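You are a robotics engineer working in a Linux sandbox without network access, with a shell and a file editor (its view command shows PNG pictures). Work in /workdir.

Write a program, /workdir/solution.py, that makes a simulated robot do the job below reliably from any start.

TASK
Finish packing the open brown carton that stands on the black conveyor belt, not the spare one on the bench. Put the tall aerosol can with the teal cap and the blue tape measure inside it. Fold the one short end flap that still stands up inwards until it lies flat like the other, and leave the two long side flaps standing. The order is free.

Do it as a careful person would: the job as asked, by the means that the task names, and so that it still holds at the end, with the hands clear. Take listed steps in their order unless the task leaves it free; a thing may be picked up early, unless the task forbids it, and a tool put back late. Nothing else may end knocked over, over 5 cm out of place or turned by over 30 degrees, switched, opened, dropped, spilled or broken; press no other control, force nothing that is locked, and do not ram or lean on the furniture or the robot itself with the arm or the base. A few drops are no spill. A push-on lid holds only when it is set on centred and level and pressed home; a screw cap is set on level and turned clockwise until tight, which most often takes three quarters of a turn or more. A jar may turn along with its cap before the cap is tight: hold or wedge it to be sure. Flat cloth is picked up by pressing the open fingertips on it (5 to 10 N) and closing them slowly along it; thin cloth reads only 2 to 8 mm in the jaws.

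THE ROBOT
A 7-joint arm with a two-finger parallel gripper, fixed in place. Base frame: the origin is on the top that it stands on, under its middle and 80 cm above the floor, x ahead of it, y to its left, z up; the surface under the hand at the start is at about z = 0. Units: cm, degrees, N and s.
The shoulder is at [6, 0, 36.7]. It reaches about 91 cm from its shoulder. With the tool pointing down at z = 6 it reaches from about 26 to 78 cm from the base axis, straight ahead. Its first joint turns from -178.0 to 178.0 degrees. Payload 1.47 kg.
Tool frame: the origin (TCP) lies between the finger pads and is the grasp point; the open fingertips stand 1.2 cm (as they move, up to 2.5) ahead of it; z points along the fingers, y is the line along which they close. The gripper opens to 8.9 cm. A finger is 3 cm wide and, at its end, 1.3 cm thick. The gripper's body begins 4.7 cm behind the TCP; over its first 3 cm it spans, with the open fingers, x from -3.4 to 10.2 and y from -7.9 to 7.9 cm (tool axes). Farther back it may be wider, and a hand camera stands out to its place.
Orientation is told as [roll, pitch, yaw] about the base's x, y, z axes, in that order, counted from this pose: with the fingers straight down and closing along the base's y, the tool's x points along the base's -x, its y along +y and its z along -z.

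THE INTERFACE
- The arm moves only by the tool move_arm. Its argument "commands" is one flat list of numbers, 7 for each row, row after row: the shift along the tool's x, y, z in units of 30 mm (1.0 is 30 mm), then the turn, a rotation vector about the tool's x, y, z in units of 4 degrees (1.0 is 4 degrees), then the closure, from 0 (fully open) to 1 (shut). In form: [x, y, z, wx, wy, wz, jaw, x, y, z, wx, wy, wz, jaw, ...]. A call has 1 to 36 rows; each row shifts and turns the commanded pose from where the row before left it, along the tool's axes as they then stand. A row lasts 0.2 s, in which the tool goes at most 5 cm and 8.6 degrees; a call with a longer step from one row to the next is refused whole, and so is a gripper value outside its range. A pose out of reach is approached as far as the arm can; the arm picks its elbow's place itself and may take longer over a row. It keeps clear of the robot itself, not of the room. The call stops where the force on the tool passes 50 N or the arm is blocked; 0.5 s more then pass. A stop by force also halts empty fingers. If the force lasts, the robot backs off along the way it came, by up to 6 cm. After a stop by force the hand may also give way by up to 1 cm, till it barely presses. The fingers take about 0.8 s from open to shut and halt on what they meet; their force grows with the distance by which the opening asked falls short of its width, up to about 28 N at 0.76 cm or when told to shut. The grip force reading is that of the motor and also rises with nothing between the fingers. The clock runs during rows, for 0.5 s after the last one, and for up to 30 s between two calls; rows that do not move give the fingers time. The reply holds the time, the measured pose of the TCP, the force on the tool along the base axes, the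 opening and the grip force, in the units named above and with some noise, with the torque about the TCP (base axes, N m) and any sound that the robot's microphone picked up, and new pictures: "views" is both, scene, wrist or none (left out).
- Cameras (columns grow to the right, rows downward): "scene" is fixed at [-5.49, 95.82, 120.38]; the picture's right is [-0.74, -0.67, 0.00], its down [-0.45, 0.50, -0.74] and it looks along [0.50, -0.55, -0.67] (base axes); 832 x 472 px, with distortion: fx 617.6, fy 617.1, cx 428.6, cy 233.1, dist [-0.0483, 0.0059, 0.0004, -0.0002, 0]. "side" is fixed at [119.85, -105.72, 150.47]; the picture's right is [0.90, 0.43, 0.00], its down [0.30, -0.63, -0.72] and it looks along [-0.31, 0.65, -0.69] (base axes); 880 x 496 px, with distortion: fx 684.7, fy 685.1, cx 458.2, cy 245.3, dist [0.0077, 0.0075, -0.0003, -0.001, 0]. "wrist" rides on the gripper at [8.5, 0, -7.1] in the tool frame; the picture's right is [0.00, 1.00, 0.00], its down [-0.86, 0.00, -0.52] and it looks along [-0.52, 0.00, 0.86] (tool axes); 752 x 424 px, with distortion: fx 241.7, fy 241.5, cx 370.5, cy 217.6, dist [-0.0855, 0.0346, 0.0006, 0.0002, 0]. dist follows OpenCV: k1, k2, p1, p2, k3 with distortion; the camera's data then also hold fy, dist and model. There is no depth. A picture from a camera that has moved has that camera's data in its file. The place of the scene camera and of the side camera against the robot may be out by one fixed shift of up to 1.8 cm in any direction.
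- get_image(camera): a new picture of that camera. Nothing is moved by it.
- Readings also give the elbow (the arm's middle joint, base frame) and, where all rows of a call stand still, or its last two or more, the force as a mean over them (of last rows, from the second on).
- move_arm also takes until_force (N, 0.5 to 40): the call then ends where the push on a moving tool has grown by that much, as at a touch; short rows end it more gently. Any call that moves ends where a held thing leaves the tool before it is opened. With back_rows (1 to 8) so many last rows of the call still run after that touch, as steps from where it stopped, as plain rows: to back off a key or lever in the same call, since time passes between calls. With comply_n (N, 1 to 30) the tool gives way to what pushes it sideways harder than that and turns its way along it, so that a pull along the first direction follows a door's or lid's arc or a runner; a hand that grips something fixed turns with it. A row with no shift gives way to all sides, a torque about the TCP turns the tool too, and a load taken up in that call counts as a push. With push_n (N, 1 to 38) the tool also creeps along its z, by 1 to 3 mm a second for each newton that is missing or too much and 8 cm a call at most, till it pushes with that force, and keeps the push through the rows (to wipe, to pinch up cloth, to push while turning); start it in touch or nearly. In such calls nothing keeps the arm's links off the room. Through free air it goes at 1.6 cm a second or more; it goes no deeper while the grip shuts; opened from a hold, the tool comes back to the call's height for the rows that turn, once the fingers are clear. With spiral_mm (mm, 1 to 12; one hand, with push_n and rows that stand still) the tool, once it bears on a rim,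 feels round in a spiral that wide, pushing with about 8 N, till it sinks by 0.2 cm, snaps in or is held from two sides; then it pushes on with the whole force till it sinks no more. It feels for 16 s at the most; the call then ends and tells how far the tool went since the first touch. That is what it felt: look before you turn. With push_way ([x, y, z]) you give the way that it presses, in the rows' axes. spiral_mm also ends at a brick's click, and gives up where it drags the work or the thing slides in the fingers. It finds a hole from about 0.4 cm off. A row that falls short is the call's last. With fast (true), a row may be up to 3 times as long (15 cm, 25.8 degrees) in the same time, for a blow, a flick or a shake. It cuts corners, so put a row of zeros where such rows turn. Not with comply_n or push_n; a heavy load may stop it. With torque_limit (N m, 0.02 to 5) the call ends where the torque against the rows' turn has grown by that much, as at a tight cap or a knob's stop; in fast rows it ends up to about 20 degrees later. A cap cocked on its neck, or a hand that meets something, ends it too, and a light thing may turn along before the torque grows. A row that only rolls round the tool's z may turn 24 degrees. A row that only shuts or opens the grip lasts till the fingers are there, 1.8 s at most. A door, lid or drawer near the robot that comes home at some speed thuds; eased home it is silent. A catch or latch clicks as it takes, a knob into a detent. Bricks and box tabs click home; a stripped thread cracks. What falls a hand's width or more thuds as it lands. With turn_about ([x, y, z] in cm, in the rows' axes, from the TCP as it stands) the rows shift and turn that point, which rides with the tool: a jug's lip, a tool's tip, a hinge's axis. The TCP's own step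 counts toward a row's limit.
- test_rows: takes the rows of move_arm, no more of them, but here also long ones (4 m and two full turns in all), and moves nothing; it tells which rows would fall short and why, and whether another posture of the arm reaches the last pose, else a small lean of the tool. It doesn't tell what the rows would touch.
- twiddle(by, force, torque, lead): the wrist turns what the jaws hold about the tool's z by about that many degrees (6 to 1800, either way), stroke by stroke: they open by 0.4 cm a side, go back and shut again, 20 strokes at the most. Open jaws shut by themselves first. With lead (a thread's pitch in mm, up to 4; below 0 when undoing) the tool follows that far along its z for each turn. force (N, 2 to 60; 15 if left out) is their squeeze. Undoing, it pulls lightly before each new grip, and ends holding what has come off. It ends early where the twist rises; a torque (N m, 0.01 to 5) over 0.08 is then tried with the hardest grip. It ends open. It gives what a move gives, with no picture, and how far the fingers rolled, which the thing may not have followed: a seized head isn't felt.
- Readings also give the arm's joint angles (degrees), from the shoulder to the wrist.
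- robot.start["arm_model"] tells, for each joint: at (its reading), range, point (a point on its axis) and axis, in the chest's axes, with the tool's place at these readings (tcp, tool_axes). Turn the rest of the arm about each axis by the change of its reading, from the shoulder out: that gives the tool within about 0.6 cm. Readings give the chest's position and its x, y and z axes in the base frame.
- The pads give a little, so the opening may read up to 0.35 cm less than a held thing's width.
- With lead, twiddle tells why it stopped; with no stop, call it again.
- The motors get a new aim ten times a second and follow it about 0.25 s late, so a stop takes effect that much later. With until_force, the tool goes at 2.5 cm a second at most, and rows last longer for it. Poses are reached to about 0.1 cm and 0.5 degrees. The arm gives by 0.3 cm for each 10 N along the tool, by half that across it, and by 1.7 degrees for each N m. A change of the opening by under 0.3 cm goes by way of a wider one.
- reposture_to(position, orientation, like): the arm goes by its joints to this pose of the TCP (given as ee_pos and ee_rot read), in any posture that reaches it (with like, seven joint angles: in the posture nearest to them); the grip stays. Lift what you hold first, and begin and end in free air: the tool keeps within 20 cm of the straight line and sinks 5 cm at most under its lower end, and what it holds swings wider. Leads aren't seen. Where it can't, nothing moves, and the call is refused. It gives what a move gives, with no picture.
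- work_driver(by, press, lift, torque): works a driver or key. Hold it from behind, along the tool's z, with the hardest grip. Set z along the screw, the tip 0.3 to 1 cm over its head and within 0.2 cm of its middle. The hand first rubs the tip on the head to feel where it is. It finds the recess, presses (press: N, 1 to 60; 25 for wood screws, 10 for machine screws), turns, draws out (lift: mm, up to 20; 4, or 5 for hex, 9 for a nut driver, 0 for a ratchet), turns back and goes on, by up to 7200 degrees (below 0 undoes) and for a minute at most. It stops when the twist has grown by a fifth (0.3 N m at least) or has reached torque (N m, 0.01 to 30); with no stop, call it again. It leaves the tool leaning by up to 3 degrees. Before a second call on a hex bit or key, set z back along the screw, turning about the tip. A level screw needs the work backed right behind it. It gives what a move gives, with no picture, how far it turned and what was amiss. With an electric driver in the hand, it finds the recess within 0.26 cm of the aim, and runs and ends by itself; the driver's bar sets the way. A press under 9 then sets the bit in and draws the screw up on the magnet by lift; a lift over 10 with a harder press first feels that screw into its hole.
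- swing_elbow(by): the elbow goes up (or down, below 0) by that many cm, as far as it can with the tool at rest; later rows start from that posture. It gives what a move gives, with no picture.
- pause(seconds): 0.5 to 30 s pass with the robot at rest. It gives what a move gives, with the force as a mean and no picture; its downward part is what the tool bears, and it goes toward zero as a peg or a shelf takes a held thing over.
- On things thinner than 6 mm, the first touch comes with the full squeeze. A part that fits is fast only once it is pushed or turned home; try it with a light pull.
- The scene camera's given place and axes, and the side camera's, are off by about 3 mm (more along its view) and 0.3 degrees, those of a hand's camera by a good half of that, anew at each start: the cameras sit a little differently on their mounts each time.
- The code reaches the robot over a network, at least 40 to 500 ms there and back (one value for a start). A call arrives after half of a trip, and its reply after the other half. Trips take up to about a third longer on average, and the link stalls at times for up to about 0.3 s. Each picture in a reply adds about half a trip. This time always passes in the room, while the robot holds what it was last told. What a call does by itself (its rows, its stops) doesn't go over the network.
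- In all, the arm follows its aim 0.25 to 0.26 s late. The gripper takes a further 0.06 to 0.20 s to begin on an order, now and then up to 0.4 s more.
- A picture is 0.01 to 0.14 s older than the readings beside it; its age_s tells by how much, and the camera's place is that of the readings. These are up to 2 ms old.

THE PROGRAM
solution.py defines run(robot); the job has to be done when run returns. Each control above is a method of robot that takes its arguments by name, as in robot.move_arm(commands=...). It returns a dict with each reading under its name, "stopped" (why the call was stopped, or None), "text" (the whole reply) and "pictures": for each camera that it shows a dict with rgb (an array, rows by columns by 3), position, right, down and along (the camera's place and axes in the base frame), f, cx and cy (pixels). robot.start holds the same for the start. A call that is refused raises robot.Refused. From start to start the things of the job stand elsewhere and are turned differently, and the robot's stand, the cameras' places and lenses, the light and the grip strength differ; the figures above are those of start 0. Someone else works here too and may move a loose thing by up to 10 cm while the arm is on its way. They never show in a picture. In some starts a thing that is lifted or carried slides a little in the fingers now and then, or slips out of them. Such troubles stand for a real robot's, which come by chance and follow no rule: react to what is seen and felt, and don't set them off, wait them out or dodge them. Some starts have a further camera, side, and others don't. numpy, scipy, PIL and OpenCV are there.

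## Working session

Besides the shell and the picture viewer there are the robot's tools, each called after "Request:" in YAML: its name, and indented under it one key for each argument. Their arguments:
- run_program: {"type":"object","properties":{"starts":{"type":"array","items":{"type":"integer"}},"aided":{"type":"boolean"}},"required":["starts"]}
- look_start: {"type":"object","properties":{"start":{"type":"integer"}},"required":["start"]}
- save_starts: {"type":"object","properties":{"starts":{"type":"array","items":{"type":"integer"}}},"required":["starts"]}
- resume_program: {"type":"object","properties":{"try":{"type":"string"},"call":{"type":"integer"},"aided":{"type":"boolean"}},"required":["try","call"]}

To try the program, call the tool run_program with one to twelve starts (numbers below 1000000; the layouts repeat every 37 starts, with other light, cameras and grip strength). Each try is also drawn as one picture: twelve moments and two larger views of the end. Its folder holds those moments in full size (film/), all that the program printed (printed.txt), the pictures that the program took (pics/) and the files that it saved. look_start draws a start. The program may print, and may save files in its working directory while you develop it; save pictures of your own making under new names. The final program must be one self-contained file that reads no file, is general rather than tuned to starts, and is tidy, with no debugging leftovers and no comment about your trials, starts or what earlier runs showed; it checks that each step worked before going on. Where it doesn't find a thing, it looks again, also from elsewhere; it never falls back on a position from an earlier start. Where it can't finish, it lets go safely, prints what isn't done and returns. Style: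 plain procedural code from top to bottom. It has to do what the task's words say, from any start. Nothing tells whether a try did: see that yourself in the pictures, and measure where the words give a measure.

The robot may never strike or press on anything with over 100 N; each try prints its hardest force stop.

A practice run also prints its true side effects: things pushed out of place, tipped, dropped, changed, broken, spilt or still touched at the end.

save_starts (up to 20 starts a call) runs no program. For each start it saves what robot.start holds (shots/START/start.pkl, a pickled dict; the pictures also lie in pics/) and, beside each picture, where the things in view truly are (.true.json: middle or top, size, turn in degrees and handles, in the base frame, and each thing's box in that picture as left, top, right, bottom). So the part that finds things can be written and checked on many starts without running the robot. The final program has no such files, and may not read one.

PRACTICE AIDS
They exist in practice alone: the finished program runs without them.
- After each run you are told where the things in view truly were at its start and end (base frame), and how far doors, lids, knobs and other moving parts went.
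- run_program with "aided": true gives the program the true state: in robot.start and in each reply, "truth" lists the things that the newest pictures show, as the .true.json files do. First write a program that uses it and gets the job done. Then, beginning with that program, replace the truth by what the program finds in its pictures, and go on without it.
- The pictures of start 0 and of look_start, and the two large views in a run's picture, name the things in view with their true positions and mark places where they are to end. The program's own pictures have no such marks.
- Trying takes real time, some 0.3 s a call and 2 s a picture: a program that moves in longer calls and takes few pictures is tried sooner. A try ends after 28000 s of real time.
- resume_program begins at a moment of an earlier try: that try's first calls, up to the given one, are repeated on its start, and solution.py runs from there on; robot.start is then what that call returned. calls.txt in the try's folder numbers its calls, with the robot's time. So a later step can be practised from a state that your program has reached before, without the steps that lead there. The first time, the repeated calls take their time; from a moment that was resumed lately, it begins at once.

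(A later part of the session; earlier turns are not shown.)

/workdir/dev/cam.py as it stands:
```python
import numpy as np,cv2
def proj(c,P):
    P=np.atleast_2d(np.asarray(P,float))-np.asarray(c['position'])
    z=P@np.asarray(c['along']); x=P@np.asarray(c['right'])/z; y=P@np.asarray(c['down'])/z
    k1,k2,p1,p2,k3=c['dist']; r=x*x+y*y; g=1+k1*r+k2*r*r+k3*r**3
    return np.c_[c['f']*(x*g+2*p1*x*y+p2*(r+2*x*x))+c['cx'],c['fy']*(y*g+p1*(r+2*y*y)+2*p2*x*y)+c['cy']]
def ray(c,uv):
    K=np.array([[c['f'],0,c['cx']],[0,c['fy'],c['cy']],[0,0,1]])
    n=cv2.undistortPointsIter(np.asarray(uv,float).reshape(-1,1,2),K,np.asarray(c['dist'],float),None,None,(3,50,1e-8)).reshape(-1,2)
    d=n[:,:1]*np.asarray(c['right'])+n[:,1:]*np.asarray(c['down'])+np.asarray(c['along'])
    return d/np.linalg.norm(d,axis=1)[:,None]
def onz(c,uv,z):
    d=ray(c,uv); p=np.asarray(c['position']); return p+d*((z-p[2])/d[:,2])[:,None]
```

```bash
cd /workdir; cat src/p3b_find.py src/p3c_things.py
```

```text
# ---------------------------------------------------------------- finding the station and the carton

def panel_match(view, frames, spread):
    """How many of the panel's controls show their colour where these frames of the station put them."""
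    spots = placed(frames, np.array([spot for _, spot in CONTROLS]))
    patch = np.ones((2 * spread + 1,) * 2, np.uint8)
    maps = {colour: blur(cv2.dilate(view[colour], patch), 2) for colour in dict(CONTROLS)}
    return sum(sample(view, maps[colour], spots[..., k, :]) for k, (colour, _) in enumerate(CONTROLS))


def spot_station(view):
    """The best match of the panel in a view, trying each red spot as each red control, and the station's frame."""
    spots = cv2.connectedComponentsWithStats(np.uint8(view["red"] > 0.5))[3][1:]
    rays = np.c_[spots, np.ones(len(spots))] @ (view["frame"][1] @ np.linalg.inv(view["lens"])).T
    rays, eye = rays[rays[:, 2] < -0.3], view["frame"][0]
    if not len(rays):
        return 0, None
    axes = turn(2, np.arange(0, 360, 2))
    origins = np.array([(eye + rays * (spot[2] - eye[2]) / rays[:, 2:])[:, None] - apply(axes, spot)
                        for colour, spot in CONTROLS if colour == "red"])
    match = panel_match(view, (origins, axes), 3)
    best = np.unravel_index(match.argmax(), match.shape)
    return match.max(), (origins[best], axes[best[2]])


def fit_station(views, station):
    """The belt's top is at 0 where the robot stands on it; else the bench's is."""
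    base, middle = to_local(station, (0, 0, 0)), np.array(PANEL[0]) * [1, 1, 0]
    height = 0 if BELT_X[0] < base[0] and abs(base[1]) < FRAME_Y else -BENCH_Z
    x, y, _ = to_world(station, middle)

    def frames(dx, dy, spin):
        axes = turn(2, spin) @ station[1]
        return vec(x + dx, y + dy, height) - apply(axes, middle), axes

    best, _ = search(lambda trials: -sum(panel_match(view, frames(*trials.T), 0) for view in views), [-4] * 3, [4] * 3)
    return frames(*best)


def find_station(cell):
    """Look for the control panel from afar, then all round with the hand's camera, and measure it from close by."""
    views = look_from_afar(cell) + [look(cell)]
    for azimuth in (None, 45, -45, 0, 80, -80, 20, -20):
        if azimuth is not None:
            facing = SHOULDER * [1, 1, 0], turn(2, azimuth)
            views = look_from(cell, to_world(facing, (70, 0, 0)), [to_world(facing, (38, 0, 70))])
        match, station = max(map(spot_station, views), key=lambda found: found[0], default=(0, None))
        if match > 4.5:
            cell["station"] = station
            close = look_from(cell, to_world(station, PANEL[0]), to_world(station, [(45, -45, 50), (30, -22, 60)]))
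            station = fit_station(close, station) if close else station
            if any(panel_match(view, station, 2) > 4.5 for view in close):
                cell["station"] = station
                return True
            cell["station"] = None
    return False


def carton_parts(carton):
    flaps = [placed(flap_frame(carton, k), box_points((0, 0, FLAP_WIDTH / 2), (0.1, FLAPS[k][2], FLAP_WIDTH / 2), 4))
             for k in range(3)]
    return [placed(carton["frame"], box_points((0, 0, 12.7), (18, 12, 12.7), 4))] + flaps


def displacement(frame, other):
    """How far the carton's corners are apart between two of its frames, at the most."""
    corners = box_points((0, 0, 0), (18, 12, 0))
    return norm(to_world(frame, corners) - to_world(other, corners), axis=1).max()


def edge_strength(view, carton, flap):
    """How sharp an edge the picture has along the free edge of a flap, from 0 to 1."""
    along = np.linspace(-0.85, 0.85, 24) * FLAPS[flap][2]
    points = placed(flap_frame(carton, flap), vec(0, along, FLAP_WIDTH))
    run = project(view, points[..., 13:14, :]) - project(view, points[..., 10:11, :])
    run /= norm(run, axis=-1, keepdims=True) + 1e-6
    down, right = (sample(view, slope, points) for slope in view["slopes"])
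    return ramp(np.abs(right * run[..., 1] - down * run[..., 0]), 0, 0.1).mean(-1)


def fit_carton(cell, views, guess, spans, scale=0.5):
    """How well the carton's outline and edges fit the views (up to 1), and the carton that fits best.

    It is looked for within spans of a guess: its shift, its turn, the tilt of the side flaps and of the end flap.
    """
    origin, axes = guess["frame"]
    weights = []
    for view in views:
        spare = silhouette(view, [to_world(cell["station"], box_points(*SPARE_CARTON, 6))])
        area = max((silhouette(view, carton_parts(guess)) & view["open"]).sum(), 5000)
        weights.append(np.minimum(2 * view["brown"] - 1, np.where(spare, 0.2, 1)) * view["open"] / area)

    def carton_at(dx, dy, spin, left, right, end):
        tilts = guess["tilts"] + np.stack([left, right, end, 0 * end], -1)
        return {"frame": (origin + vec(dx, dy, 0), turn(2, spin) @ axes), "tilts": tilts}

    def cost_of(trials):
        carton = carton_at(*trials.T)
        parts = carton_parts(carton)
        outline = np.mean([coverage(view, weight, parts, scale) for view, weight in zip(views, weights)], 0)
        edges = np.mean([edge_strength(view, carton, flap) for view in views for flap in range(4)], 0)
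        return 1e-5 * (trials[:, 3:5] ** 2).sum(1) - 0.8 * outline - 0.2 * edges

    span = np.array(spans)[[0, 0, 1, 2, 2, 3]]
    best, cost = search(cost_of, -span, span, 4, 12, 70)
    return -cost, carton_at(*best)


def measure_carton(cell, views, guesses):
    """Fit the carton from the best of some guesses: its place, then the tilt of its end flap, then all together."""
    fits = [fit_carton(cell, views, guess, (11, 25, 8, 0)) for guess in guesses]
    carton = max(fits, key=lambda fit: fit[0])[1]
    carton["tilts"][END_FLAP] = 35
    carton = fit_carton(cell, views, carton, (0, 0, 0, 90))[1]
    return fit_carton(cell, views, carton, (1.5, 3, 10, 5), 1.0)


def is_inside(cell, name):
    return name in cell["things"] and all(np.abs(to_local(cell["carton"]["frame"], cell["things"][name][0])) < (18, 12, 17))


def place_carton(cell, carton):
    """Note the carton's new place; what is in it has gone along."""
    for name, frame in cell["things"].items():
        if is_inside(cell, name):
            cell["things"][name] = compose(carton["frame"], compose(invert(cell["carton"]["frame"]), frame))
    cell["carton"] = carton


def find_carton(cell):
    """Measure the carton from three sides. Where it is not known or not there, first search the whole belt."""
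    station, carton, views = cell["station"], cell["carton"], []
    for attempt in range(3):
        guesses = [carton]
        if carton is None or attempt:
            middle = compose(station, ((45, 0, 0), np.eye(3)))
            views += look_from_afar(cell) + look_from(cell, middle[0], [to_world(middle, (-20, -10 * attempt, 72))])
            carton = {"frame": middle, "tilts": np.array([0.0, 0, 0, 90])}
            carton = fit_carton(cell, views, carton, (35, 180, 0, 0), 0.25)[1]
            guesses = [carton, dict(carton, frame=compose(carton["frame"], (np.zeros(3), turn(2, 180))))]
        frame = carton["frame"]
        side = min((-32, 32), key=lambda y: abs(reach(to_world(frame, (0, y, 0))) - 40))
        views = look_from(cell, to_world(frame, (0, 0, 22)), to_world(frame, [(0, side, 62), (17, 0, 68), (-19, 0, 68)]))
        fit, carton = measure_carton(cell, views, guesses) if len(views) > 1 else (0, carton)
        if fit > 0.6:
            place_carton(cell, carton)
            return True
    return False


def carton_stays(cell, posture):
    """Go to a posture over the carton and see that it is where it was; in doubt, measure it anew."""
    known = cell["carton"]
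    if not travel(cell, posture):
        return False
    views = [look(cell)]
    near, far = (fit_carton(cell, views, known, spans)[0] for spans in ((0.6, 1, 3, 3), (11, 20, 0, 0)))
    if near > max(far - 0.01, 0.4):
        return True
    return find_carton(cell) and displacement(known["frame"], cell["carton"]["frame"]) < 1 and travel(cell, posture)


# ---------------------------------------------------------------- finding the things to pack

def stands_on_end(name, axes):
    return name == "can" and abs(axes[2, 2]) > 0.7


def thing_parts(name, frames, eye):
    """Convex parts of a thing in these frames, each with the cue that marks it in a picture. The main part is first."""
    angles = np.radians(np.arange(0, 360, 22.5))
    cos, sin = np.cos(angles), np.sin(angles)
    if name == "can":
        rims = [vec(3.3 * cos, 3.3 * sin, z) for z in (8.8, 0.3, -8.8)]
        return {"teal": placed(frames, np.vstack(rims[:2])), "odd": placed(frames, np.vstack(rims[1:]))}
    case = [vec(3.4 * cos, y, np.where(sin < -0.1, -3.35, 3.3 * sin)) for y in (-1.5, 1.5)]
    side = np.sign(((eye - frames[0]) * frames[1][..., 1]).sum(-1))[..., None]
    button = np.vstack([vec(2.2 + 0.7 * cos, 0.8 * sin, 2.8 - 0.6 * cos), [(2.5, 0, 3.1), (1.9, 0, 2.5)]])
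    return {"dark": placed(frames, np.vstack(case)), "blue": placed(frames, vec(2.6 * cos, 1.55 * side, 2.6 * sin)),
            "button": placed(frames, button)}


def cues(view, region):
    """Maps of what marks the things, set against the ground that fills most of a region of the picture."""
    ground = region if region.any() else ~region
    darker = np.median(view["light"][ground]) - view["light"]
    bluer = np.median(view["tint"].real[ground]) - view["tint"].real
    dark = np.maximum(ramp(darker, 0.3, 0.75) * (1 - view["brown"]), ramp(bluer, 0.25, 0.55)) * (1 - view["teal"])
    return {"dark": dark, "odd": np.maximum(dark, ramp(-darker, 0.1, 0.4)), "teal": view["teal"], "blue": view["blue"]}


def likeness(views, marks, name, frame):
    """How much more a thing's outline is filled with its cue than what lies round it; None where it is out of sight.

    The tape measure must also show some blue, but not a whole patch of it.
    """
    filled, blue = [], []
    for view, mark in zip(views, marks):
        cue, points = next(iter(thing_parts(name, frame, view["frame"][0]).items()))
        inner, outer = (silhouette(view, [points + (points - points.mean(0)) * more]) for more in (0, 0.7))
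        inside, around = inner & view["open"], outer & ~inner & view["open"]
        if inside.sum() > 0.6 * cv2.contourArea(cv2.convexHull(project(view, points))) > 0 and around.any():
            filled.append(mark[cue][inside].mean() - mark[cue][around].mean())
            blue.append([mark["blue"][part].sum() / inside.sum() for part in (inside, inside | around)])
    if not filled:
        return None
    within, with_surround = np.mean(blue, 0)
    return np.mean(filled) * (1 if name == "can" else ramp(within, 0, 0.04) * ramp(with_surround, 0.8, 0.55))


def fit_thing(views, name, guesses, shift, spin):
    """The likeness and frame of a thing where it fits the views best, within these spans of the guessed frames."""
    around = box_points(guesses[0][0], HALF[name].max() + 3 + np.array([shift, shift, -3]))
    regions = [silhouette(view, [around]) & view["open"] for view in views]
    marks = [cues(view, region) for view, region in zip(views, regions)]
    weights = []
    for view, region, mark in zip(views, regions, marks):
        rim = (blur(view["light"], 2.5) - view["light"]).clip(-0.25, 0.25) * (1 - view["brown"])
        blue = blur(mark["blue"], 1)
        votes = {"teal": mark["teal"] - 0.5, "odd": 0.2 * (mark["odd"] - 0.4),
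                 "dark": 0.6 * (mark["dark"] - 0.5) + 4 * rim, "blue": blue - 0.3, "button": 2 * blue - 0.3}
        weights.append({cue: vote * region * norm(view["frame"][0] - guesses[0][0]) ** 2 for cue, vote in votes.items()})
    fits = []
    for origin, axes in guesses:
        def frames(dx, dy, yaw):
            return origin + vec(dx, dy, 0), turn(2, yaw) @ axes

        def cost_of(trials):
            return -sum(coverage(view, weight[cue], [points]) for view, weight in zip(views, weights)
                        for cue, points in thing_parts(name, frames(*trials.T), view["frame"][0]).items())

        span = np.array([shift, shift, 0 if stands_on_end(name, axes) else spin])
        best, cost = search(cost_of, -span, span, 3 + int(shift), 12, 60)
        fits.append((cost, frames(*best)))
    frame = min(fits, key=lambda fit: fit[0])[1]
    return likeness(views, marks, name, frame), frame


def ground_under(station, point):
    x, y, _ = to_local(station, point)
    return to_world(station, (x, y, 0 if x > BELT_X[0] and abs(y) < FRAME_Y else BENCH_Z))


def rests_at(name, spot):
    """Frames of a thing that stands or lies at a spot on the ground."""
    return [(spot + extent(name, axes, UP) * UP, axes) for axes in RESTS[name]]


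def spot_thing(cell, views, name):
    """Spots on the bench and the belt where the views hint at a thing, the likeliest first."""
    station = cell["station"]
    ground = to_world(station, vec(*np.meshgrid(np.arange(-60, BELT_X[1]), np.arange(BENCH_FRONT - 3, FRAME_Y)), BENCH_Z))
    strip = to_world(station, box_points((20, -55, 0), (60, 15, 0), 9))
    marks = [cues(view, silhouette(view, [strip]) & view["open"]) for view in views]
    clear = [view["open"] * (1 - view["brown"]) for view in views]

    def seen(cue, height):
        points = ground + height * UP
        votes = sum(sample(view, mark[cue] * part, points) for view, mark, part in zip(views, marks, clear))
        return votes / np.maximum(sum(sample(view, part, points) for view, part in zip(views, clear)), 1.5)

    if name == "can":
        score = np.maximum(blur(seen("teal", 13), 2), 0.7 * blur(seen("teal", 3.3), 2))
    else:
        dark, blue = seen("dark", 3), blur(seen("blue", 3), 2)
        score = ((blur(dark, 1.5) - blur(dark, 5)).clip(0) + 0.3 * np.minimum(blue, 0.4)) * ramp(blue, 0, 0.03)
        score *= ramp(cv2.dilate(blue, np.ones((15, 15), np.uint8)), 0.75, 0.55)
    score *= (distance_to_boxes(ground, [box(station, *PANEL)]) > 1) & (reach(ground) < 100)
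    peaks = (score == cv2.dilate(score, np.ones((13, 13), np.uint8))) & (score > 0.08)
    return list(ground[peaks][np.argsort(-score[peaks])][:4])


def map_goods(cell, views, name):
    """Mark as free those cells round a thing through which the views show plain ground."""
    frame = cell["things"][name]
    index = np.clip(np.int32(frame[0] - GRID_CORNER), 0, np.array(GRID_SIZE) - 1)
    patch = tuple(slice(max(i - 24, 0), min(i + 25, size)) for i, size in zip(index[:2], GRID_SIZE))
    cells = np.moveaxis(np.mgrid[patch + (slice(0, GRID_SIZE[2]),)], 0, -1) + GRID_CORNER
    plain = 0
    for view in views:
        own = silhouette(view, [to_world(frame, box_points((0, 0, 0), HALF[name] + 0.3))])
        ground = silhouette(view, [box_points(frame[0], (10, 10, 0))]) & ~own
        brighter = view["light"] - np.median(view["light"][ground if ground.any() else ~ground])
        busy = (brighter > 0.25) | (np.abs(view["tint"]) > 0.3) | (blur(np.hypot(*view["slopes"]), 1.5) > 0.05)
        busy = cv2.morphologyEx(np.uint8(busy & ~own), cv2.MORPH_CLOSE, np.ones((11, 11), np.uint8))
        plain = plain + sample(view, view["open"] & (busy == 0), cells)
    cell["free"][patch] = plain > 0.7
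    cell["free"][..., int(GOODS_HEIGHT):] = True
    cell["room"] = distance_transform_edt(cell["free"]) - 0.5


def find_at(cell, name, spot):
    """Look at a spot on the belt or the bench from three sides for a thing, and map the goods round it."""
    for _ in range(2):
        spot = ground_under(cell["station"], spot)
        target = spot + HALF[name][2] * UP
        eyes = to_world((target, turn(2, bearing(spot))), [(0, -18, 32), (0, 18, 32), (-20, 0, 32)])
        views = look_from(cell, target, eyes)
        like, frame = fit_thing(views, name, rests_at(name, spot), 10, 180) if len(views) > 1 else (None, None)
        if (like or 0) < 0.35:
            return False
        spot, off_centre = frame[0], norm((frame[0] - spot)[:2])
        if off_centre < 6:
            break
    middle = ground_under(cell["station"], spot) + extent(name, frame[1], UP) * UP
    cell["things"][name] = fit_thing(views, name, [(middle, frame[1])], 1, 180)[1]
    map_goods(cell, views, name)
    return True


def find_inside(cell, name):
    """Look for a thing through the carton's opening."""
    frame = cell["carton"]["frame"]
    opening = to_world(frame, box_points((-5.7, 0, 25.2), (11, 10.8, 0), 4))
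    views = look_from(cell, to_world(frame, (-3, 0, 0)), to_world(frame, [(-11, 0, 54), (-2, 0, 54)]))
    for view in views:
        view["open"] &= silhouette(view, [opening])
    rests = rests_at(name, to_world(frame, (0, 0, CARTON_FLOOR)))
    like, found = fit_thing(views, name, rests, 17, 180) if views else (None, None)
    if (like or 0) < 0.2:
        return False
    cell["things"][name] = found
    return True


def find_thing(cell, name):
    """Look where the thing was last, in the carton if it has been handled, and then all over the bench and the belt."""
    station, last = cell["station"], cell["things"].get(name)
    if last and not is_inside(cell, name) and find_at(cell, name, last[0]):
        return True
    if last and find_inside(cell, name):
        return True
    for targets in ([(-15, -55), (35, -55)], [(-25, -20), (15, -15), (55, -15), (60, -50), (10, -45)]):
        views = look_from_afar(cell)
        for target in to_world(station, vec(*np.transpose(targets), 0)):
            views += look_from(cell, target, [target + turn(2, bearing(target)) @ [50 - min(reach(target), 80), 0, 110] / 2])
        if any(find_at(cell, name, spot) for spot in spot_thing(cell, views, name)):
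            return True
    return False


def thing_stays(cell, name):
    """See from where the hand is that a thing has not left its place, if that place is in sight."""
    known, views = cell["things"][name], [look(cell)]
    if fit_thing(views, name, [known], 0, 0)[0] is None:
        return True
    like, frame = fit_thing(views, name, [known], 4, 20)
    return (like or 0) > 0.3 and norm(frame[0] - known[0]) < 1.0
```

```bash
cd /workdir; cat src/p4_work.py src/p5_run.py
```

```text
# ---------------------------------------------------------------- picking and placing

def held_width(held):
    return 2 * extent(held[0], held[1][1], [0, 1, 0])


def gap_to_goods(cell, postures, body):
    return (distance_to_goods(cell, sphere_centres(postures, body)) - body[:, 4]).min((1, 2))


def plan_grasp(cell, name):
    """A way down onto a thing that stands or lies there. The hand leans only where it has to."""
    middle, axes = frame = cell["things"][name]
    sides = heading(axes[:, max(k for k in range(3) if abs(axes[2, k]) < 0.7)])
    boxes, rise = obstacles(cell, but=name), np.linspace(0, 1, 6)
    body = body_spheres(FULL_OPENING)
    load = spheres([(0, *to_world(frame, [a, b]), radius) for a, b, radius in thing_capsules(name)])
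    lowest = 0.0 if name == "can" else 2.4 - extent(name, axes, UP)

    def grip(spin, lean):
        yaw = bearing(middle) + spin
        if not stands_on_end(name, axes):
            yaw = sides + 90 * np.round((yaw - sides) / 90)
        rotation = hand(yaw, lean, yaw)
        under_palm = (extent(name, axes, rotation[..., 2]) - 3.9) / -rotation[..., 2, 2]
        return middle + vec(0, 0, np.maximum(under_palm, lowest)), rotation

    def shifts(drift):
        return apply(turn(2, bearing(middle)), vec(-drift * rise ** 3, 0, 20 * rise))

    def path_of(spin, lean, drift):
        position, rotation = grip(spin, lean)
        return position + shifts(drift), rotation

    def rate(postures, spin, lean, drift):
        width = 2 * extent(name, axes, grip(spin, lean)[1][..., 1])
        lifted = load[:, 1:4] + shifts(drift[:, None])[:, 2:, None]
        gap = np.minimum(clearance(postures, body, boxes).min(1), distance_to_boxes(lifted, boxes).min((1, 2)))
        room = np.minimum(gap, gap_to_goods(cell, postures[:, :4], body))
        cost = 0.06 * np.abs(lean) + 0.03 * drift + 0.6 * width + 0.002 * np.abs(spin)
        return cost - 0.4 * np.minimum(room, 3) - 2 * np.minimum(room, 0.5), np.maximum(-1 - gap, width - 7.5)

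    return plan(path_of, rate, [-180, -50, 0], [180, 50, 12])


def plan_setting(cell, held, frame, area, height, judge_spot):
    """A way down from a height that sets a held thing within an area (two corners) of a frame, as low as the arm gets.

    judge_spot(postures, body, x, y) gives a further cost and gap.
    """
    name, in_hand = held
    boxes, body = obstacles(cell, but=name), body_spheres(min(held_width(held) + 1.5, FULL_OPENING), held)
    resting = cell["things"][name][1]
    camera_side = heading((resting @ in_hand[1].T)[:, 0])
    rise = np.linspace(0, 1, 8) ** 1.3

    def path_of(x, y, fall, spin, lean, toward, entry):
        spot = to_world(frame, vec(x, y, fall))
        azimuth = bearing(spot)
        axes = turn(2, azimuth + spin - camera_side) @ resting
        axes = tip_over(entry * rise ** 2, azimuth) @ tip_over(lean, azimuth + toward) @ axes
        middle = spot + vec(0, 0, extent(name, axes, UP) + rise * (height - fall))
        return compose((middle, axes), invert(in_hand))

    def rate(postures, x, y, fall, spin, lean, toward, entry):
        cost, gap = judge_spot(postures, body, x, y)
        gap = np.minimum(gap, clearance(postures, body, boxes).min(1))
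        return cost + fall + 0.04 * np.abs(lean) + 0.01 * entry - 1.5 * np.minimum(gap, 2.2), 0.9 - gap

    most = 5 if stands_on_end(name, resting) else 25
    return plan(path_of, rate, [*area[0], 0, -165, -most, -90, 0], [*area[1], 0.7 * height, 165, most, 90, height],
                broods=12, rounds=18)


def plan_packing(cell, held):
    """The tape measure goes to one side of the opening, to leave room for the can."""
    floor = compose(cell["carton"]["frame"], ((-5.7, 0, CARTON_FLOOR), np.eye(3)))
    aside = 0.3 if held[0] == "tape measure" else 0.0
    return plan_setting(cell, held, floor, [(-9.5, -9.5), (9.5, 9.5)], 41.5,
                        lambda postures, body, x, y: (-aside * np.minimum(np.hypot(x, y), 6), 10))


def plan_parking(cell, held):
    """A free place on the front of the bench where a thing can be gripped anew from straight above."""
    bench = compose(cell["station"], ((0, BENCH_FRONT, BENCH_Z), np.eye(3)))

    def judge_spot(postures, body, x, y):
        return 0.2 * np.abs(reach(to_world(bench, vec(x, y, 0))) - 60), gap_to_goods(cell, postures[:, :5], body) + 0.5

    return plan_setting(cell, held, bench, [(-40, 6), (60, 24)], 20, judge_spot)


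def pick(cell, name, watchful):
    """Take a thing up; if `watchful`, see on the way down that it stays. Gives the way taken if it is in the hand."""
    set_opening(cell, FULL_OPENING)
    grasp = plan_grasp(cell, name)
    if grasp is None or not travel(cell, grasp["postures"][-1]):
        return None
    path = grasp["path"]
    held = name, compose(invert(path[0]), cell["things"][name])
    if all((not watchful or thing_stays(cell, name)) and move(cell, stage, until_force=6)
           for stage in (path[:1:-1], path[1::-1])):
        set_opening(cell, 0)
        if abs(cell["width"] - held_width(held)) < 0.9:
            cell["held"] = held
        else:
            set_opening(cell, FULL_OPENING)
    rise_along(cell, path)
    return cell["held"] and grasp


def rise_along(cell, path):
    """Go to the top of a path that leads upward, also where a held thing is lost on the way."""
    for _ in range(2):
        if move(cell, [pose for pose in path if pose[0][2] > cell["pose"][0][2] + 1], step=2):
            break


def set_down(cell, path, beyond=1.5):
    """From the top of a path: lower the held thing till it bears or is so far beyond the end, let go and come back up."""
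    name, in_hand = held = cell["held"]
    bottom, axes = path[0]
    above = [pose for pose in path[::-1] if pose[0][2] > bottom[2] + 3] + [(bottom + 2.5 * UP, axes)]
    if move(cell, above, until_force=5):
        move(cell, [(bottom - beyond * UP, axes)], step=0.25, until_force=2)
    if cell["held"] and cell["pose"][0][2] < bottom[2] + 5:
        cell["things"][name] = compose(cell["pose"], in_hand)
        cell["held"] = None
        set_opening(cell, held_width(held) + 1.5)
    rise_along(cell, path)


def put_in(cell):
    """Carry the held thing over the carton and set it down inside."""
    for _ in range(4):
        way = plan_packing(cell, cell["held"])
        if way and carton_stays(cell, way["postures"][-1]) and cell["held"]:
            set_down(cell, way["path"], 1.5 if way["choices"][2] < 1.2 else 0)
        if not cell["held"]:
            break


def put_down(cell, way):
    if way and travel(cell, way["postures"][-1]):
        set_down(cell, way["path"])


def let_go(cell, grasp):
    """Empty the hand safely: on a free part of the bench, else where the thing was taken, else straight below."""
    put_down(cell, plan_parking(cell, cell["held"]))
    if cell["held"]:
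        put_down(cell, grasp)
    if cell["held"]:
        top = position, axes = cell["aim"]
        move(cell, [(position * [1, 1, 0], axes)], until_force=3)
        cell["held"] = None
        set_opening(cell, FULL_OPENING)
        move(cell, [top])


def pack(cell, name):
    """Get a thing into the carton, starting anew where it is missed or lost. Tells whether it was seen inside."""
    missed_at = None
    for _ in range(10):
        set_opening(cell, FULL_OPENING)
        if not (find_thing(cell, name) or find_thing(cell, name)):
            return False
        if is_inside(cell, name):
            return True
        middle = cell["things"][name][0]
        grasp = pick(cell, name, watchful=missed_at is None or norm(missed_at - middle) > 0.6)
        missed_at = None if grasp else middle
        if grasp and reach(middle) > 68 and cell["pose"][1][2, 2] > -np.cos(np.radians(10)):
            put_down(cell, plan_parking(cell, cell["held"]))
        if cell["held"]:
            put_in(cell)
        if cell["held"]:
            let_go(cell, grasp)
    return find_inside(cell, name)


# ---------------------------------------------------------------- sliding the carton and folding its flap

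def plan_sliding(cell, flap, goal=None):
    """A way to pinch a standing flap and slide the carton to a goal frame; with no goal, well within reach."""
    carton, station = cell["carton"], cell["station"]
    origin, axes = carton["frame"]
    hinge, fixtures = flap_frame(carton, flap), fixture_boxes(cell)
    own = carton_boxes(dict(carton, frame=BASE))
    body, part = body_spheres(3.5), np.array([0, 0, 0.2, 0.4, 0.6, 0.8, 1, 1])
    outline = np.unique(box_points((0, 0, 0.5), (18, 12, 0), 9), axis=0)
    sides = [((30, y, 0), (70, 10, 5)) for y in (-FRAME_Y - 11.5, FRAME_Y + 11.5)]
    bounds = [[box(station, *limit)] for limit in TENSIONERS + sides + [SPARE_CARTON]] + [fixtures[:len(STAND)]]
    margins = [min(distance_to_boxes(to_world(carton["frame"], outline), bound).min() - 0.5, 2) for bound in bounds]

    def frames(x, y, spin, part):
        return origin + vec(x * part, y * part, 0), turn(2, spin * part) @ axes

    def path_of(along, bite, side, lean, x, y, spin):
        rotation = hand(np.where(side < 0, -90, 90), lean, 90)
        position = vec(0, along, FLAP_WIDTH - bite) - 8 * rotation[..., 2] * np.array([1, 0, 0, 0, 0, 0, 0, 1])[:, None]
        return compose(frames(x, y, spin, part), compose(invert(carton["frame"]), compose(hinge, (position, rotation))))

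    def rate(postures, along, bite, side, lean, x, y, spin):
        places, turns = frames(x[:, None], y[:, None], spin[:, None], part)
        centres = sphere_centres(postures, body)
        riding = (centres - places[..., None, :]) @ turns
        gap = np.minimum(distance_to_boxes(centres, fixtures) - 2, distance_to_boxes(riding, own)) - body[:, 4]
        arm_of_grip = to_world(hinge, vec(0, along, 0)) - origin
        lever = np.abs(np.cross(arm_of_grip, vec(x, y, 0))[:, 2]) / (np.hypot(x, y) + 0.1)
        cost, shortfall = 0.1 * lever + 0.02 * np.abs(lean) - 0.8 * bite, 0.7 - gap.min((1, 2))
        if goal is None:
            swept = placed(frames(x[:, None], y[:, None], spin[:, None], np.linspace(0.1, 1, 10)), outline)
            for bound, margin in zip(bounds, margins):
                shortfall = np.maximum(shortfall, margin - distance_to_boxes(swept, bound).min((1, 2)))
            shortfall = np.maximum(shortfall, BELT_X[0] + 10 - to_local(station, places[:, -1])[:, 0])
            cost += 0.6 * (reach(places[:, -1] - 6 * turns[:, -1, :, 0]) - 47).clip(0)
            cost += 0.03 * np.hypot(x, y) + 0.06 * np.abs(spin)
        return cost, shortfall

    length = FLAPS[flap][2] - 2
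    low, high = [-60, -60, -60], [60, 60, 60]
    if goal is not None:
        low = high = [*(goal[0] - origin)[:2], wrap(heading(goal[1][:, 0]) - heading(axes[:, 0]))]
    return plan(path_of, rate, [-length, 1.6, -1, -65, *low], [length, 3.2, 1, 65, *high], broods=16, rounds=24)


def best_sliding(cell, goal=None, flaps=(0, 1, END_FLAP)):
    ways = [plan_sliding(cell, flap, goal) for flap in flaps if abs(cell["carton"]["tilts"][flap]) < 25]
    return min(filter(None, ways), key=lambda way: way["cost"], default=None)


def slide_carton(cell, goal=None):
    """Slide the carton by one of its flaps, then see where it has got to. Tells whether there was a way to try."""
    way = best_sliding(cell, goal)
    if way is None or (goal is None and norm(way["choices"][4:6]) < 4):
        return False
    set_opening(cell, 4.5)
    if not carton_stays(cell, way["postures"][0]):
        return True
    cell["home"] = cell["home"] or cell["carton"]["frame"]
    path = way["path"]
    if move(cell, path[:2], until_force=5):
        set_opening(cell, 0)
        if 0.15 < cell["width"] < 1:
            grip = compose(invert(cell["aim"]), cell["carton"]["frame"])
            move(cell, path[2:-1], step=0.6, until_force=9)
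            (x, y, _), axes = compose(cell["aim"], grip)
            place_carton(cell, dict(cell["carton"], frame=(vec(x, y, cell["station"][0][2]), turn(2, heading(axes[:, 0])))))
        set_opening(cell, 3.5)
    position, rotation = cell["aim"]
    move(cell, [(position - 8 * rotation[:, 2], rotation)], step=1.5)
    find_carton(cell)
    return True


def plan_fold(cell):
    """A way for the shut fingertips to come down behind the end flap and lay it over, round its hinge."""
    carton = cell["carton"]
    hinge = compose(carton["frame"], (FLAPS[END_FLAP][0], np.eye(3)))
    boxes, body = obstacles(cell, flaps=(0, 1, 3)), body_spheres(0)
    standing = carton_boxes(carton, [END_FLAP])[-1:]
    first = carton["tilts"][END_FLAP] - 22
    angles = np.radians(np.r_[first, np.linspace(first, 90, 8), 90])
    lift = np.r_[7, np.zeros(8), 17]

    def path_of(along, radius, spin, lean, toward, back):
        azimuth = bearing(hinge[0])
        rotation = hand(azimuth + spin, lean, azimuth + toward)
        tip = to_world(hinge, vec(radius * np.sin(angles), along, radius * np.cos(angles) + lift))
        tip = tip - back[..., None] * lift[:, None] * (turn(2, azimuth) @ [1, 0, 0])
        under = 0.25 + 1.5 * np.abs(rotation[..., 2, 0]) + 1.3 * np.abs(rotation[..., 2, 1])
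        return tip - 2.4 * rotation[..., 2] + vec(0, 0, under * np.sin(angles).clip(0)), rotation

    def rate(postures, along, radius, spin, lean, toward, back):
        gap = np.minimum(clearance(postures, body, boxes).min(1), clearance(postures[:, :2], body, standing).min(1) + 0.5)
        return 0.04 * np.abs(lean) + 0.05 * np.abs(along) + 0.3 * np.abs(radius - 8.5) - np.minimum(gap, 3), 1.2 - gap

    return plan(path_of, rate, [-8, 7, -165, -50, -90, 0], [8, 9.8, 165, 50, 90, 0.6], broods=12, rounds=18)


def fold(cell):
    """Lay the end flap flat and press it a little farther, as card springs back. Then see how it lies."""
    way = plan_fold(cell)
    set_opening(cell, 0)
    if way is None or not carton_stays(cell, way["postures"][0]):
        return
    path = way["path"]
    flat, axes = path[-2]
    if move(cell, path[:-2], until_force=8):
        move(cell, [(flat, axes), (flat - 0.8 * UP, axes)], step=0.12, until_force=2.5)
        move(cell, [(cell["aim"][0] + UP, axes)], step=0.12)
        cell["carton"]["tilts"][END_FLAP] = 90
    move(cell, [(cell["aim"][0] + 3 * UP, axes), path[-1]], step=2)
    find_carton(cell)


def can_work_here(cell):
    """Whether the flap can be folded and both things set right down on the carton's floor where it stands."""
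    trial = dict(cell, things={})
    for name, half in HALF.items():
        trial["things"][name] = BASE
        held = name, compose(invert((vec(0, 0, half[2] - 3.9), DOWNWARD)), BASE)
        way = plan_packing(trial, held)
        if way is None or way["choices"][2] > 1:
            return False
        trial["things"][name] = compose(way["path"][0], held[1])
    return plan_fold(trial) is not None


# ---------------------------------------------------------------- the job

def is_folded(cell):
    return abs(cell["carton"]["tilts"][END_FLAP] - 90) < 10


def is_away(cell):
    return cell["home"] is not None and displacement(cell["home"], cell["carton"]["frame"]) > 2.5


def bring_within_reach(cell):
    for _ in range(4):
        if can_work_here(cell) or not slide_carton(cell):
            break


def fold_flap(cell):
    for _ in range(4):
        if not is_folded(cell):
            fold(cell)


def slide_back(cell):
    for _ in range(5):
        if is_away(cell):
            slide_carton(cell, cell["home"])


def run(robot):
    cell = {"robot": robot, "jaw": 0.0, "held": None, "station": None, "carton": None, "home": None, "things": {},
            "free": np.zeros(GRID_SIZE, bool)}
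    note(cell, robot.start)
    if not (find_station(cell) and find_carton(cell)):
        print("Not done: the carton on the conveyor was not found, so nothing is packed or folded.")
        return

    bring_within_reach(cell)
    faults = [f"the {name} was not seen in the carton" for name in HALF if not pack(cell, name)]
    if not is_away(cell) or best_sliding(cell, cell["home"], flaps=(0, 1)):
        fold_flap(cell)
    slide_back(cell)
    fold_flap(cell)

    faults += ["the end flap does not lie flat"] * (not is_folded(cell))
    faults += ["the carton is not back in its place"] * int(is_away(cell))
    print("Not done: " + "; ".join(faults) + "." if faults else "Done: both things are packed and the flap lies flat.")
```

```bash
cd /workdir; cat dev/loader.py dev/lib.py dev/trace.py dev/lg.sh; cat dev/vs.py; ls runs runs/020_start71 runs/020_start71/pics | head -100
```

```text
exec(open('/workdir/dev/lib.py').read())
exec(compile(open('/workdir/dev/trace.py').read(),'trace.py','exec'))
import sys; sys.path.insert(0,'/workdir/dev')
import glob
for _f in sorted(glob.glob('/workdir/src/p*.py')): exec(compile(open(_f).read(),_f,'exec'))
import truth as TR, time, pickle, json
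np.set_printoptions(precision=1,suppress=True,linewidth=200)
def true_station(s,T=None):
    l=s%37
    if l==20: return np.array([45,55,.6]),turn(2,0)
    if l in(0,2,18,20,23,30): return np.array([45,45,.6]),turn(2,0)
    if l in(10,11): return np.array([63.64,7.07,.6]),turn(2,-45)
    if l==34: return np.zeros(3),turn(2,90)
    if l in(3,15,32): return turn(2,45)@[-5.1,0,0],turn(2,45)
    return np.zeros(3),turn(2,45)
def true_carton(T):
    c,y=TR.carton(T); g=lambda k:T.get(k+' flap of the open carton',{}).get('now',0)
    return dict(frame=(c-[0,0,25.2],turn(2,y)),tilts=np.array([g('back'),g('front'),g('trailing'),90.]))
def true_things(T):
    c=T['contact cleaner can']; t=T['tape measure']
    return {'can':(np.array(c['centre'])+[0,0,.7],np.eye(3)),'tape measure':(np.array(t['centre'],float),turn(2,t['yaw']))}
def true_cell(s):
    st,T=TR.load(s)
    th=true_things(T)
    return dict(station=true_station(s),carton=true_carton(T),things=th,held=None,joints=np.array(st['joint angles']),width=8.9,resting={k:v[1] for k,v in th.items()})
# prints what the main steps do, and compares what is seen with the truth where there is one
import os,inspect,builtins
SHOTS=[]; TT={}; CLOCK=[0]
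START=int(os.getcwd().split('start')[-1].split('_')[0])
def print(*a,**k):
    with open('log.txt','a') as f: builtins.print(*a,file=f)
    if a and str(a[0]).startswith(('The ','Not ','Done')): builtins.print(*a)
def _tthing(T,name):
    t=T['contact cleaner can' if name=='can' else name]
    if name=='can':
        if t['tilt']<30: return (np.array(t['centre'])+[0,0,.7],np.eye(3))
        l=np.array(T['lid'].get('centre') or T['lid']['top'])-t['centre']; return (np.array(t['centre'])+.7*l/norm(l),turn(2,heading(l))@turn(1,90))
    return (np.array(t['centre'],float),turn(2,t['yaw'])@(turn(0,90) if t['tilt']>45 and t['foot_top_z'][1]-t['foot_top_z'][0]<4.5 else np.eye(3)))
def _cmp(name,cell,a):
    try:
        if name=='find_station':
            st=true_station(START); f=cell['station']; return 'err %s %.1f'%(to_local(st,f[0]),wrap(heading(f[1][:,0])-heading(st[1][:,0])))
        if name in('find_carton','carton_stays'):
            c=cell['carton']; o='at %s %.0f %s'%(to_local(cell['station'],c['frame'][0])[:2],wrap(heading(c['frame'][1][:,0])-heading(cell['station'][1][:,0])),c['tilts'][:3])
            if not TT: return o
            t=true_carton(TT); return o+' err %.1f %s'%(displacement(c['frame'],t['frame']),(c['tilts']-t['tilts'])[:3])
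        if name in('find_at','find_inside','thing_stays'):
            f=cell['things'][a[1]]; o='at %s up %s'%(f[0],f[1][2])
            if not TT: return o
            t=_tthing(TT,a[1]); return o+' err %s %.0f%s'%(f[0]-t[0],(heading(f[1][:,1])-heading(t[1][:,1])+90)%180-90,'' if abs(f[1][2,2]-t[1][2,2])<.5 else ' WRONG REST')
    except Exception as e: return ''
    return ''
DEPTH=[0]
def _wrap(name):
    f=globals()[name]
    def g(*a,**k):
        t=time.time(); DEPTH[0]+=1
        try: r=f(*a,**k)
        finally: DEPTH[0]-=1
        s=r if not isinstance(r,dict) else ('cost %.1f'%r['cost'],r['choices'])
        if name in('fit_thing','fit_carton'): s='%.3f'%(-9 if r[0] is None else r[0])
        if name=='pick': s=bool(r)
        if name=='spot_thing': s=[p[:2].round() .tolist() for p in r]
        if name not in('move','travel','aim_camera','route') or r is None or (r is False and name!='move'):
            print(' '*DEPTH[0]+'[%d]'%CLOCK[0],name,[x for x in a[1:] if isinstance(x,(str,int))],'->',s,_cmp(name,a[0],a),'%.0fs'%(time.time()-t))
        return r
    globals()[name]=g
for _n in '''route move travel aim_camera plan_grasp plan_packing plan_parking pick set_down put_in put_down let_go pack plan_sliding slide_carton plan_fold fold can_work_here
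find_station find_carton carton_stays fit_carton find_at find_inside thing_stays fit_thing spot_thing'''.split(): _wrap(_n)
LAST=[0]
_note=note
def note(cell,reply,aim=None):
    r=_note(cell,reply,aim); tx=reply['text']; LAST[0]=cell['joints']; CLOCK[0]=reply['clock']
    if reply['stopped'] or (aim is not None and not r) or 'heard' in tx or norm(reply['wrist_force'])>7:
        print('   ! t',reply['clock'],(reply['stopped'] or '')[:45],'at',reply['ee_pos'],'aim',aim and aim[0],'F',reply['wrist_force'],'w',reply['width'],[l for l in tx.split('\n') if 'heard' in l])
    return r
_make_view=make_view
def make_view(cell,p):
    tags=[f.function for f in inspect.stack()[1:14] if f.function.startswith(('find_','thing_st','carton_st'))]
    SHOTS.append(dict(tag=tags[0],pic=dict(p,rgb=cv2.imencode('.png',p['rgb'])[1]),T=dict(TT),t=CLOCK[0],
        **{k:cell[k] for k in('joints','width','held','station')},carton=pickle.loads(pickle.dumps(cell['carton'])),things=dict(cell['things'])))
    return _make_view(cell,p)
_run=run
def run(robot):
    class R:
        def __getattr__(s,n):
            f=getattr(robot,n)
            if n not in('reposture_to','get_image'): return f
            def g(**k):
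                try: r=f(**k)
                except robot.Refused as e: print('   ! refused',e,'from',LAST[0],'to',np.array(k.get('like'))); raise
                if isinstance(r.get('truth'),list): TT.update({t['name']:t for t in r['truth']})
                return r
            return g
    if isinstance(robot.start.get('truth'),list): TT.update({t['name']:t for t in robot.start['truth']})
    try: _run(R())
    finally: pickle.dump(SHOTS,open('views.pkl','wb'))
#!/bin/bash
# lg.sh RUN [from] [n]
grep -v "fit_carton\|plan_sliding\|-> None [0-9]*s$\|-> None  *[0-9]*s$" /workdir/runs/$1/log.txt | sed "s/tape measure/tape/;s/array//g;s/  */ /g;s/stopped in row//;s/the force on the tool ch[a-z]*/force/;s/ [0-9]*s$//;s/[][()',]//g;s/ -> / /;s/  */ /g" | tail -n +${2:-1} | head -${3:-200} | cut -c1-120
from shots import *
def loadv(run):
    S=pickle.load(open(f'/workdir/runs/{run}/views.pkl','rb'))
    for s in S: s['pic']['rgb']=cv2.imdecode(s['pic']['rgb'],1)
    return S
def mv(s): return make_view(s,s['pic'])
def crop(v,p,r=9,size=200):
    uv=project(v,p); d=norm(v['frame'][0]-p); R=int(v['lens'][0,0]*r/max(to_local(v['frame'],p)[2],3))+1
    M=np.float32([[size/2/R,0,size/2-uv[0]*size/2/R],[0,size/2/R,size/2-uv[1]*size/2/R]])
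    return cv2.warpAffine(v['rgb'],M,(size,size),flags=cv2.INTER_CUBIC)[...,::-1].copy(),M
def drawparts(im,M,v,name,frame,c):
    for cue,pts in thing_parts(name,frame,v['frame'][0]).items():
        uv=project(v,pts)@M[:,:2].T+M[:,2]
        cv2.polylines(im,[cv2.convexHull(np.int32(uv*16))],True,c,1,cv2.LINE_AA,4)
    return im
def tile(ims,n):
    h,w=ims[0].shape[:2]; ims=list(ims)+[np.zeros_like(ims[0])]*(-len(ims)%n)
    return np.vstack([np.hstack(ims[i:i+n]) for i in range(0,len(ims),n)])
runs:
003_start3
004_start3
005_start0
006_start5
007_start5
008_start30
009_start0
009_start3
010_start1
010_start10
010_start12
010_start2
010_start20
010_start23
010_start30
010_start33
010_start34
010_start4
010_start6
010_start9
011_start0
011_start3
011_start34
012_start0
012_start3
012_start30
012_start33
013_start37
013_start38
013_start39
013_start40
013_start41
013_start47
013_start57
013_start60
013_start62
013_start67
013_start70
013_start71
014_start40
015_start40
016_start40
017_start40
018_start70
019_start71
020_start71

runs/020_start71:
calls.txt
film
film.png
pics
printed.txt
solution.py

runs/020_start71/pics:
101_scene.json
101_scene.png
102_side.json
102_side.png
103_wrist.json
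103_wrist.png
```

View /workdir/runs/020_start71/pics/101_scene.png

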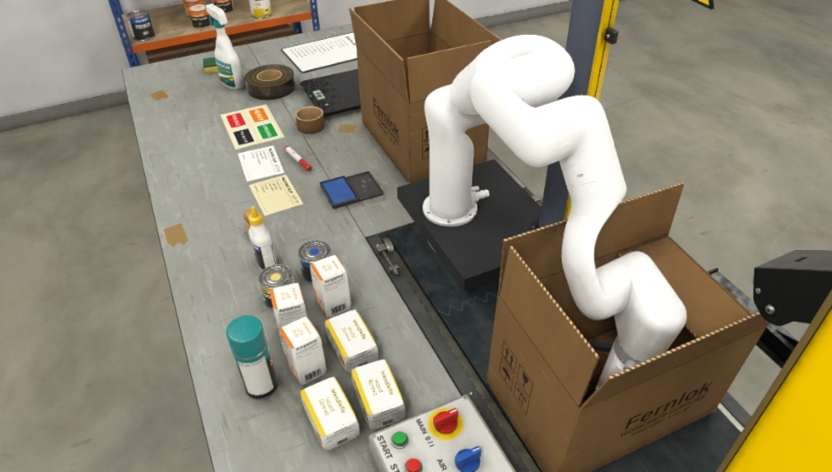

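View /workdir/runs/020_start71/pics/102_side.png

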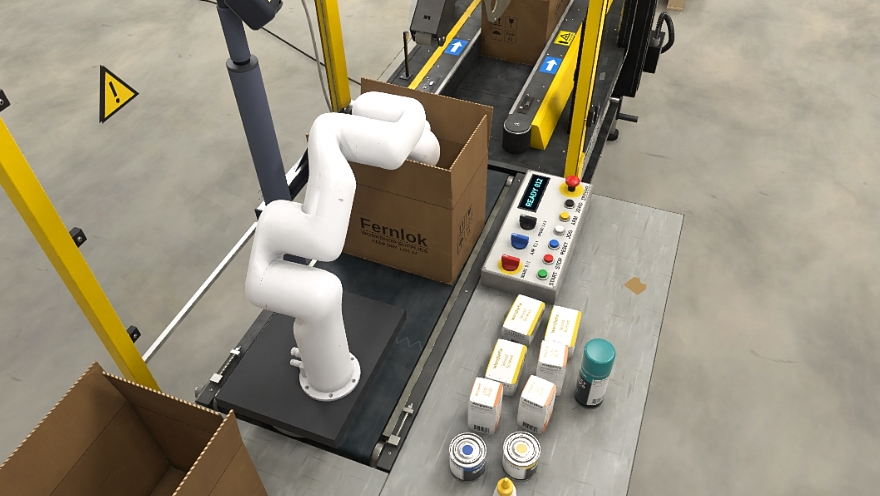

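```bash
cd /workdir; cat runs/020_start71/printed.txt; cat runs/020_start71/solution.py; tail -5 runs/020_start71/calls.txt; cat dev/shots.py; cat dev/ev.py
```

```text
scene [('trail', 3.0), ('leadi', 89.7), ('front', -13.7), ('back ', -3.0)]
side [('trail', 3.0), ('leadi', 89.7), ('front', -13.7), ('back ', -3.0)]
wrist [('trail', 3.0), ('leadi', 89.7), ('front', -13.7), ('back ', -3.0)]
[93.3, 44.2, 1.6, 98.6, 1.1, 46.5, 150.4] [0.98, 54.36, 5.88] [6.2, 7.2, 123.6]
def run(robot):
    for c in ('scene','side','wrist'):
        try: r=robot.get_image(camera=c)
        except robot.Refused: continue
        print(c,[(t['name'][:5],t.get('now')) for t in r['truth'] if 'flap of the open' in t['name']])
    print(robot.start['joint angles'],robot.start['ee_pos'],robot.start['ee_rot'])
79 141.2 s move_arm
80 143.0 s move_arm
81 143.2 s get_image
82 143.6 s get_image
83 144.0 s get_image
from lib import *
import cam as CAM
from mont import mont
def load(run):
    S=pickle.load(open(f'/workdir/runs/{run}/shots.pkl','rb'))
    for s in S:
        for p in s['pics'].values(): p['rgb']=cv2.imdecode(p['rgb'],1)
    return S
def startof(run): return int(run.split('start')[-1])
def ortho(p,st,xs,ys,z,k=8):
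    X,Y=np.meshgrid(np.arange(*xs,1/k),np.arange(ys[1],ys[0],-1/k)); P=to_world(st,vec(X,Y,z)).reshape(-1,3)
    uv=CAM.proj(p,P).astype(np.float32); d=(P-p['position']); bad=(d@p['along'])<0.3*norm(d,axis=1); uv[bad]=-9
    uv=uv.reshape(X.shape+(2,)); return cv2.remap(p['rgb'],uv[...,0],uv[...,1],cv2.INTER_CUBIC)[...,::-1].copy()
def grid(im,xs,ys,k=8,step=10):
    for x in range(int(np.ceil(xs[0]/step))*step,xs[1],step):
        u=int((x-xs[0])*k); cv2.line(im,(u,0),(u,im.shape[0]),(0,255,0),1); cv2.putText(im,str(x),(u+2,im.shape[0]-4),0,.4,(0,0,255),1)
    for y in range(int(np.ceil(ys[0]/step))*step,ys[1],step):
        v=int((ys[1]-y)*k); cv2.line(im,(0,v),(im.shape[1],v),(0,255,0),1); cv2.putText(im,str(y),(2,v-2),0,.4,(0,0,255),1)
    return im
import os
def runs(): return sorted(os.path.basename(os.path.dirname(f)) for f in glob.glob('/workdir/runs/*/shots.pkl'))
def vw(s,cam='wrist'): return make_view(s,s['pics'][cam])
def tthing(T,name):
    t=T['contact cleaner can' if name=='can' else name]
    if name=='can':
        if t['tilt']<30: return (np.array(t['centre'])+[0,0,.7],np.eye(3))
        l=np.array(T['lid'].get('centre') or T['lid']['top'])-t['centre']; return (np.array(t['centre'])+.7*l/norm(l),turn(2,heading(l))@turn(1,90))
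    return (np.array(t['centre'],float),turn(2,t['yaw'])@(turn(0,90) if t['tilt']>45 and t['foot_top_z'][1]-t['foot_top_z'][0]<4.5 else np.eye(3)))
def edge(im,m,c):
    cv2.drawContours(im,cv2.findContours(np.uint8(m),cv2.RETR_LIST,cv2.CHAIN_APPROX_NONE)[0],-1,c,1); return im
from vs import *
import sys
for r in sys.argv[1:]:
    S=pickle.load(open(f'/workdir/runs/{r}/views.pkl','rb')); last=None; o=[]; lc=None; seen={}
    for i,s in enumerate(S):
        T=s['T']
        try: c=true_carton(T)
        except Exception: continue
        if last is not None:
            d=displacement(c['frame'],last['frame']); dt=c['tilts']-last['tilts']
            if d>.7 or np.abs(dt).max()>3.5:
                o.append(f"[{i} t{s['t']:.0f} {s['tag'][:8]} {(s['held'] or [''])[0][:3]}] carton {d:.1f} tilts {c['tilts'][:3]}"); last=c
        else: last=c
        if 'lid' in T and 'contact cleaner can' in T:
            g=norm(np.subtract(T['lid'].get('centre',T['lid'].get('top')),T['contact cleaner can']['centre']))
            if 0: o.append(f"   can held t{s['t']:.0f} tilt {T['contact cleaner can']['tilt']} gap {g:.1f} w {s['width']}")
    print(r); print('\n'.join('  '+x for x in o))
```

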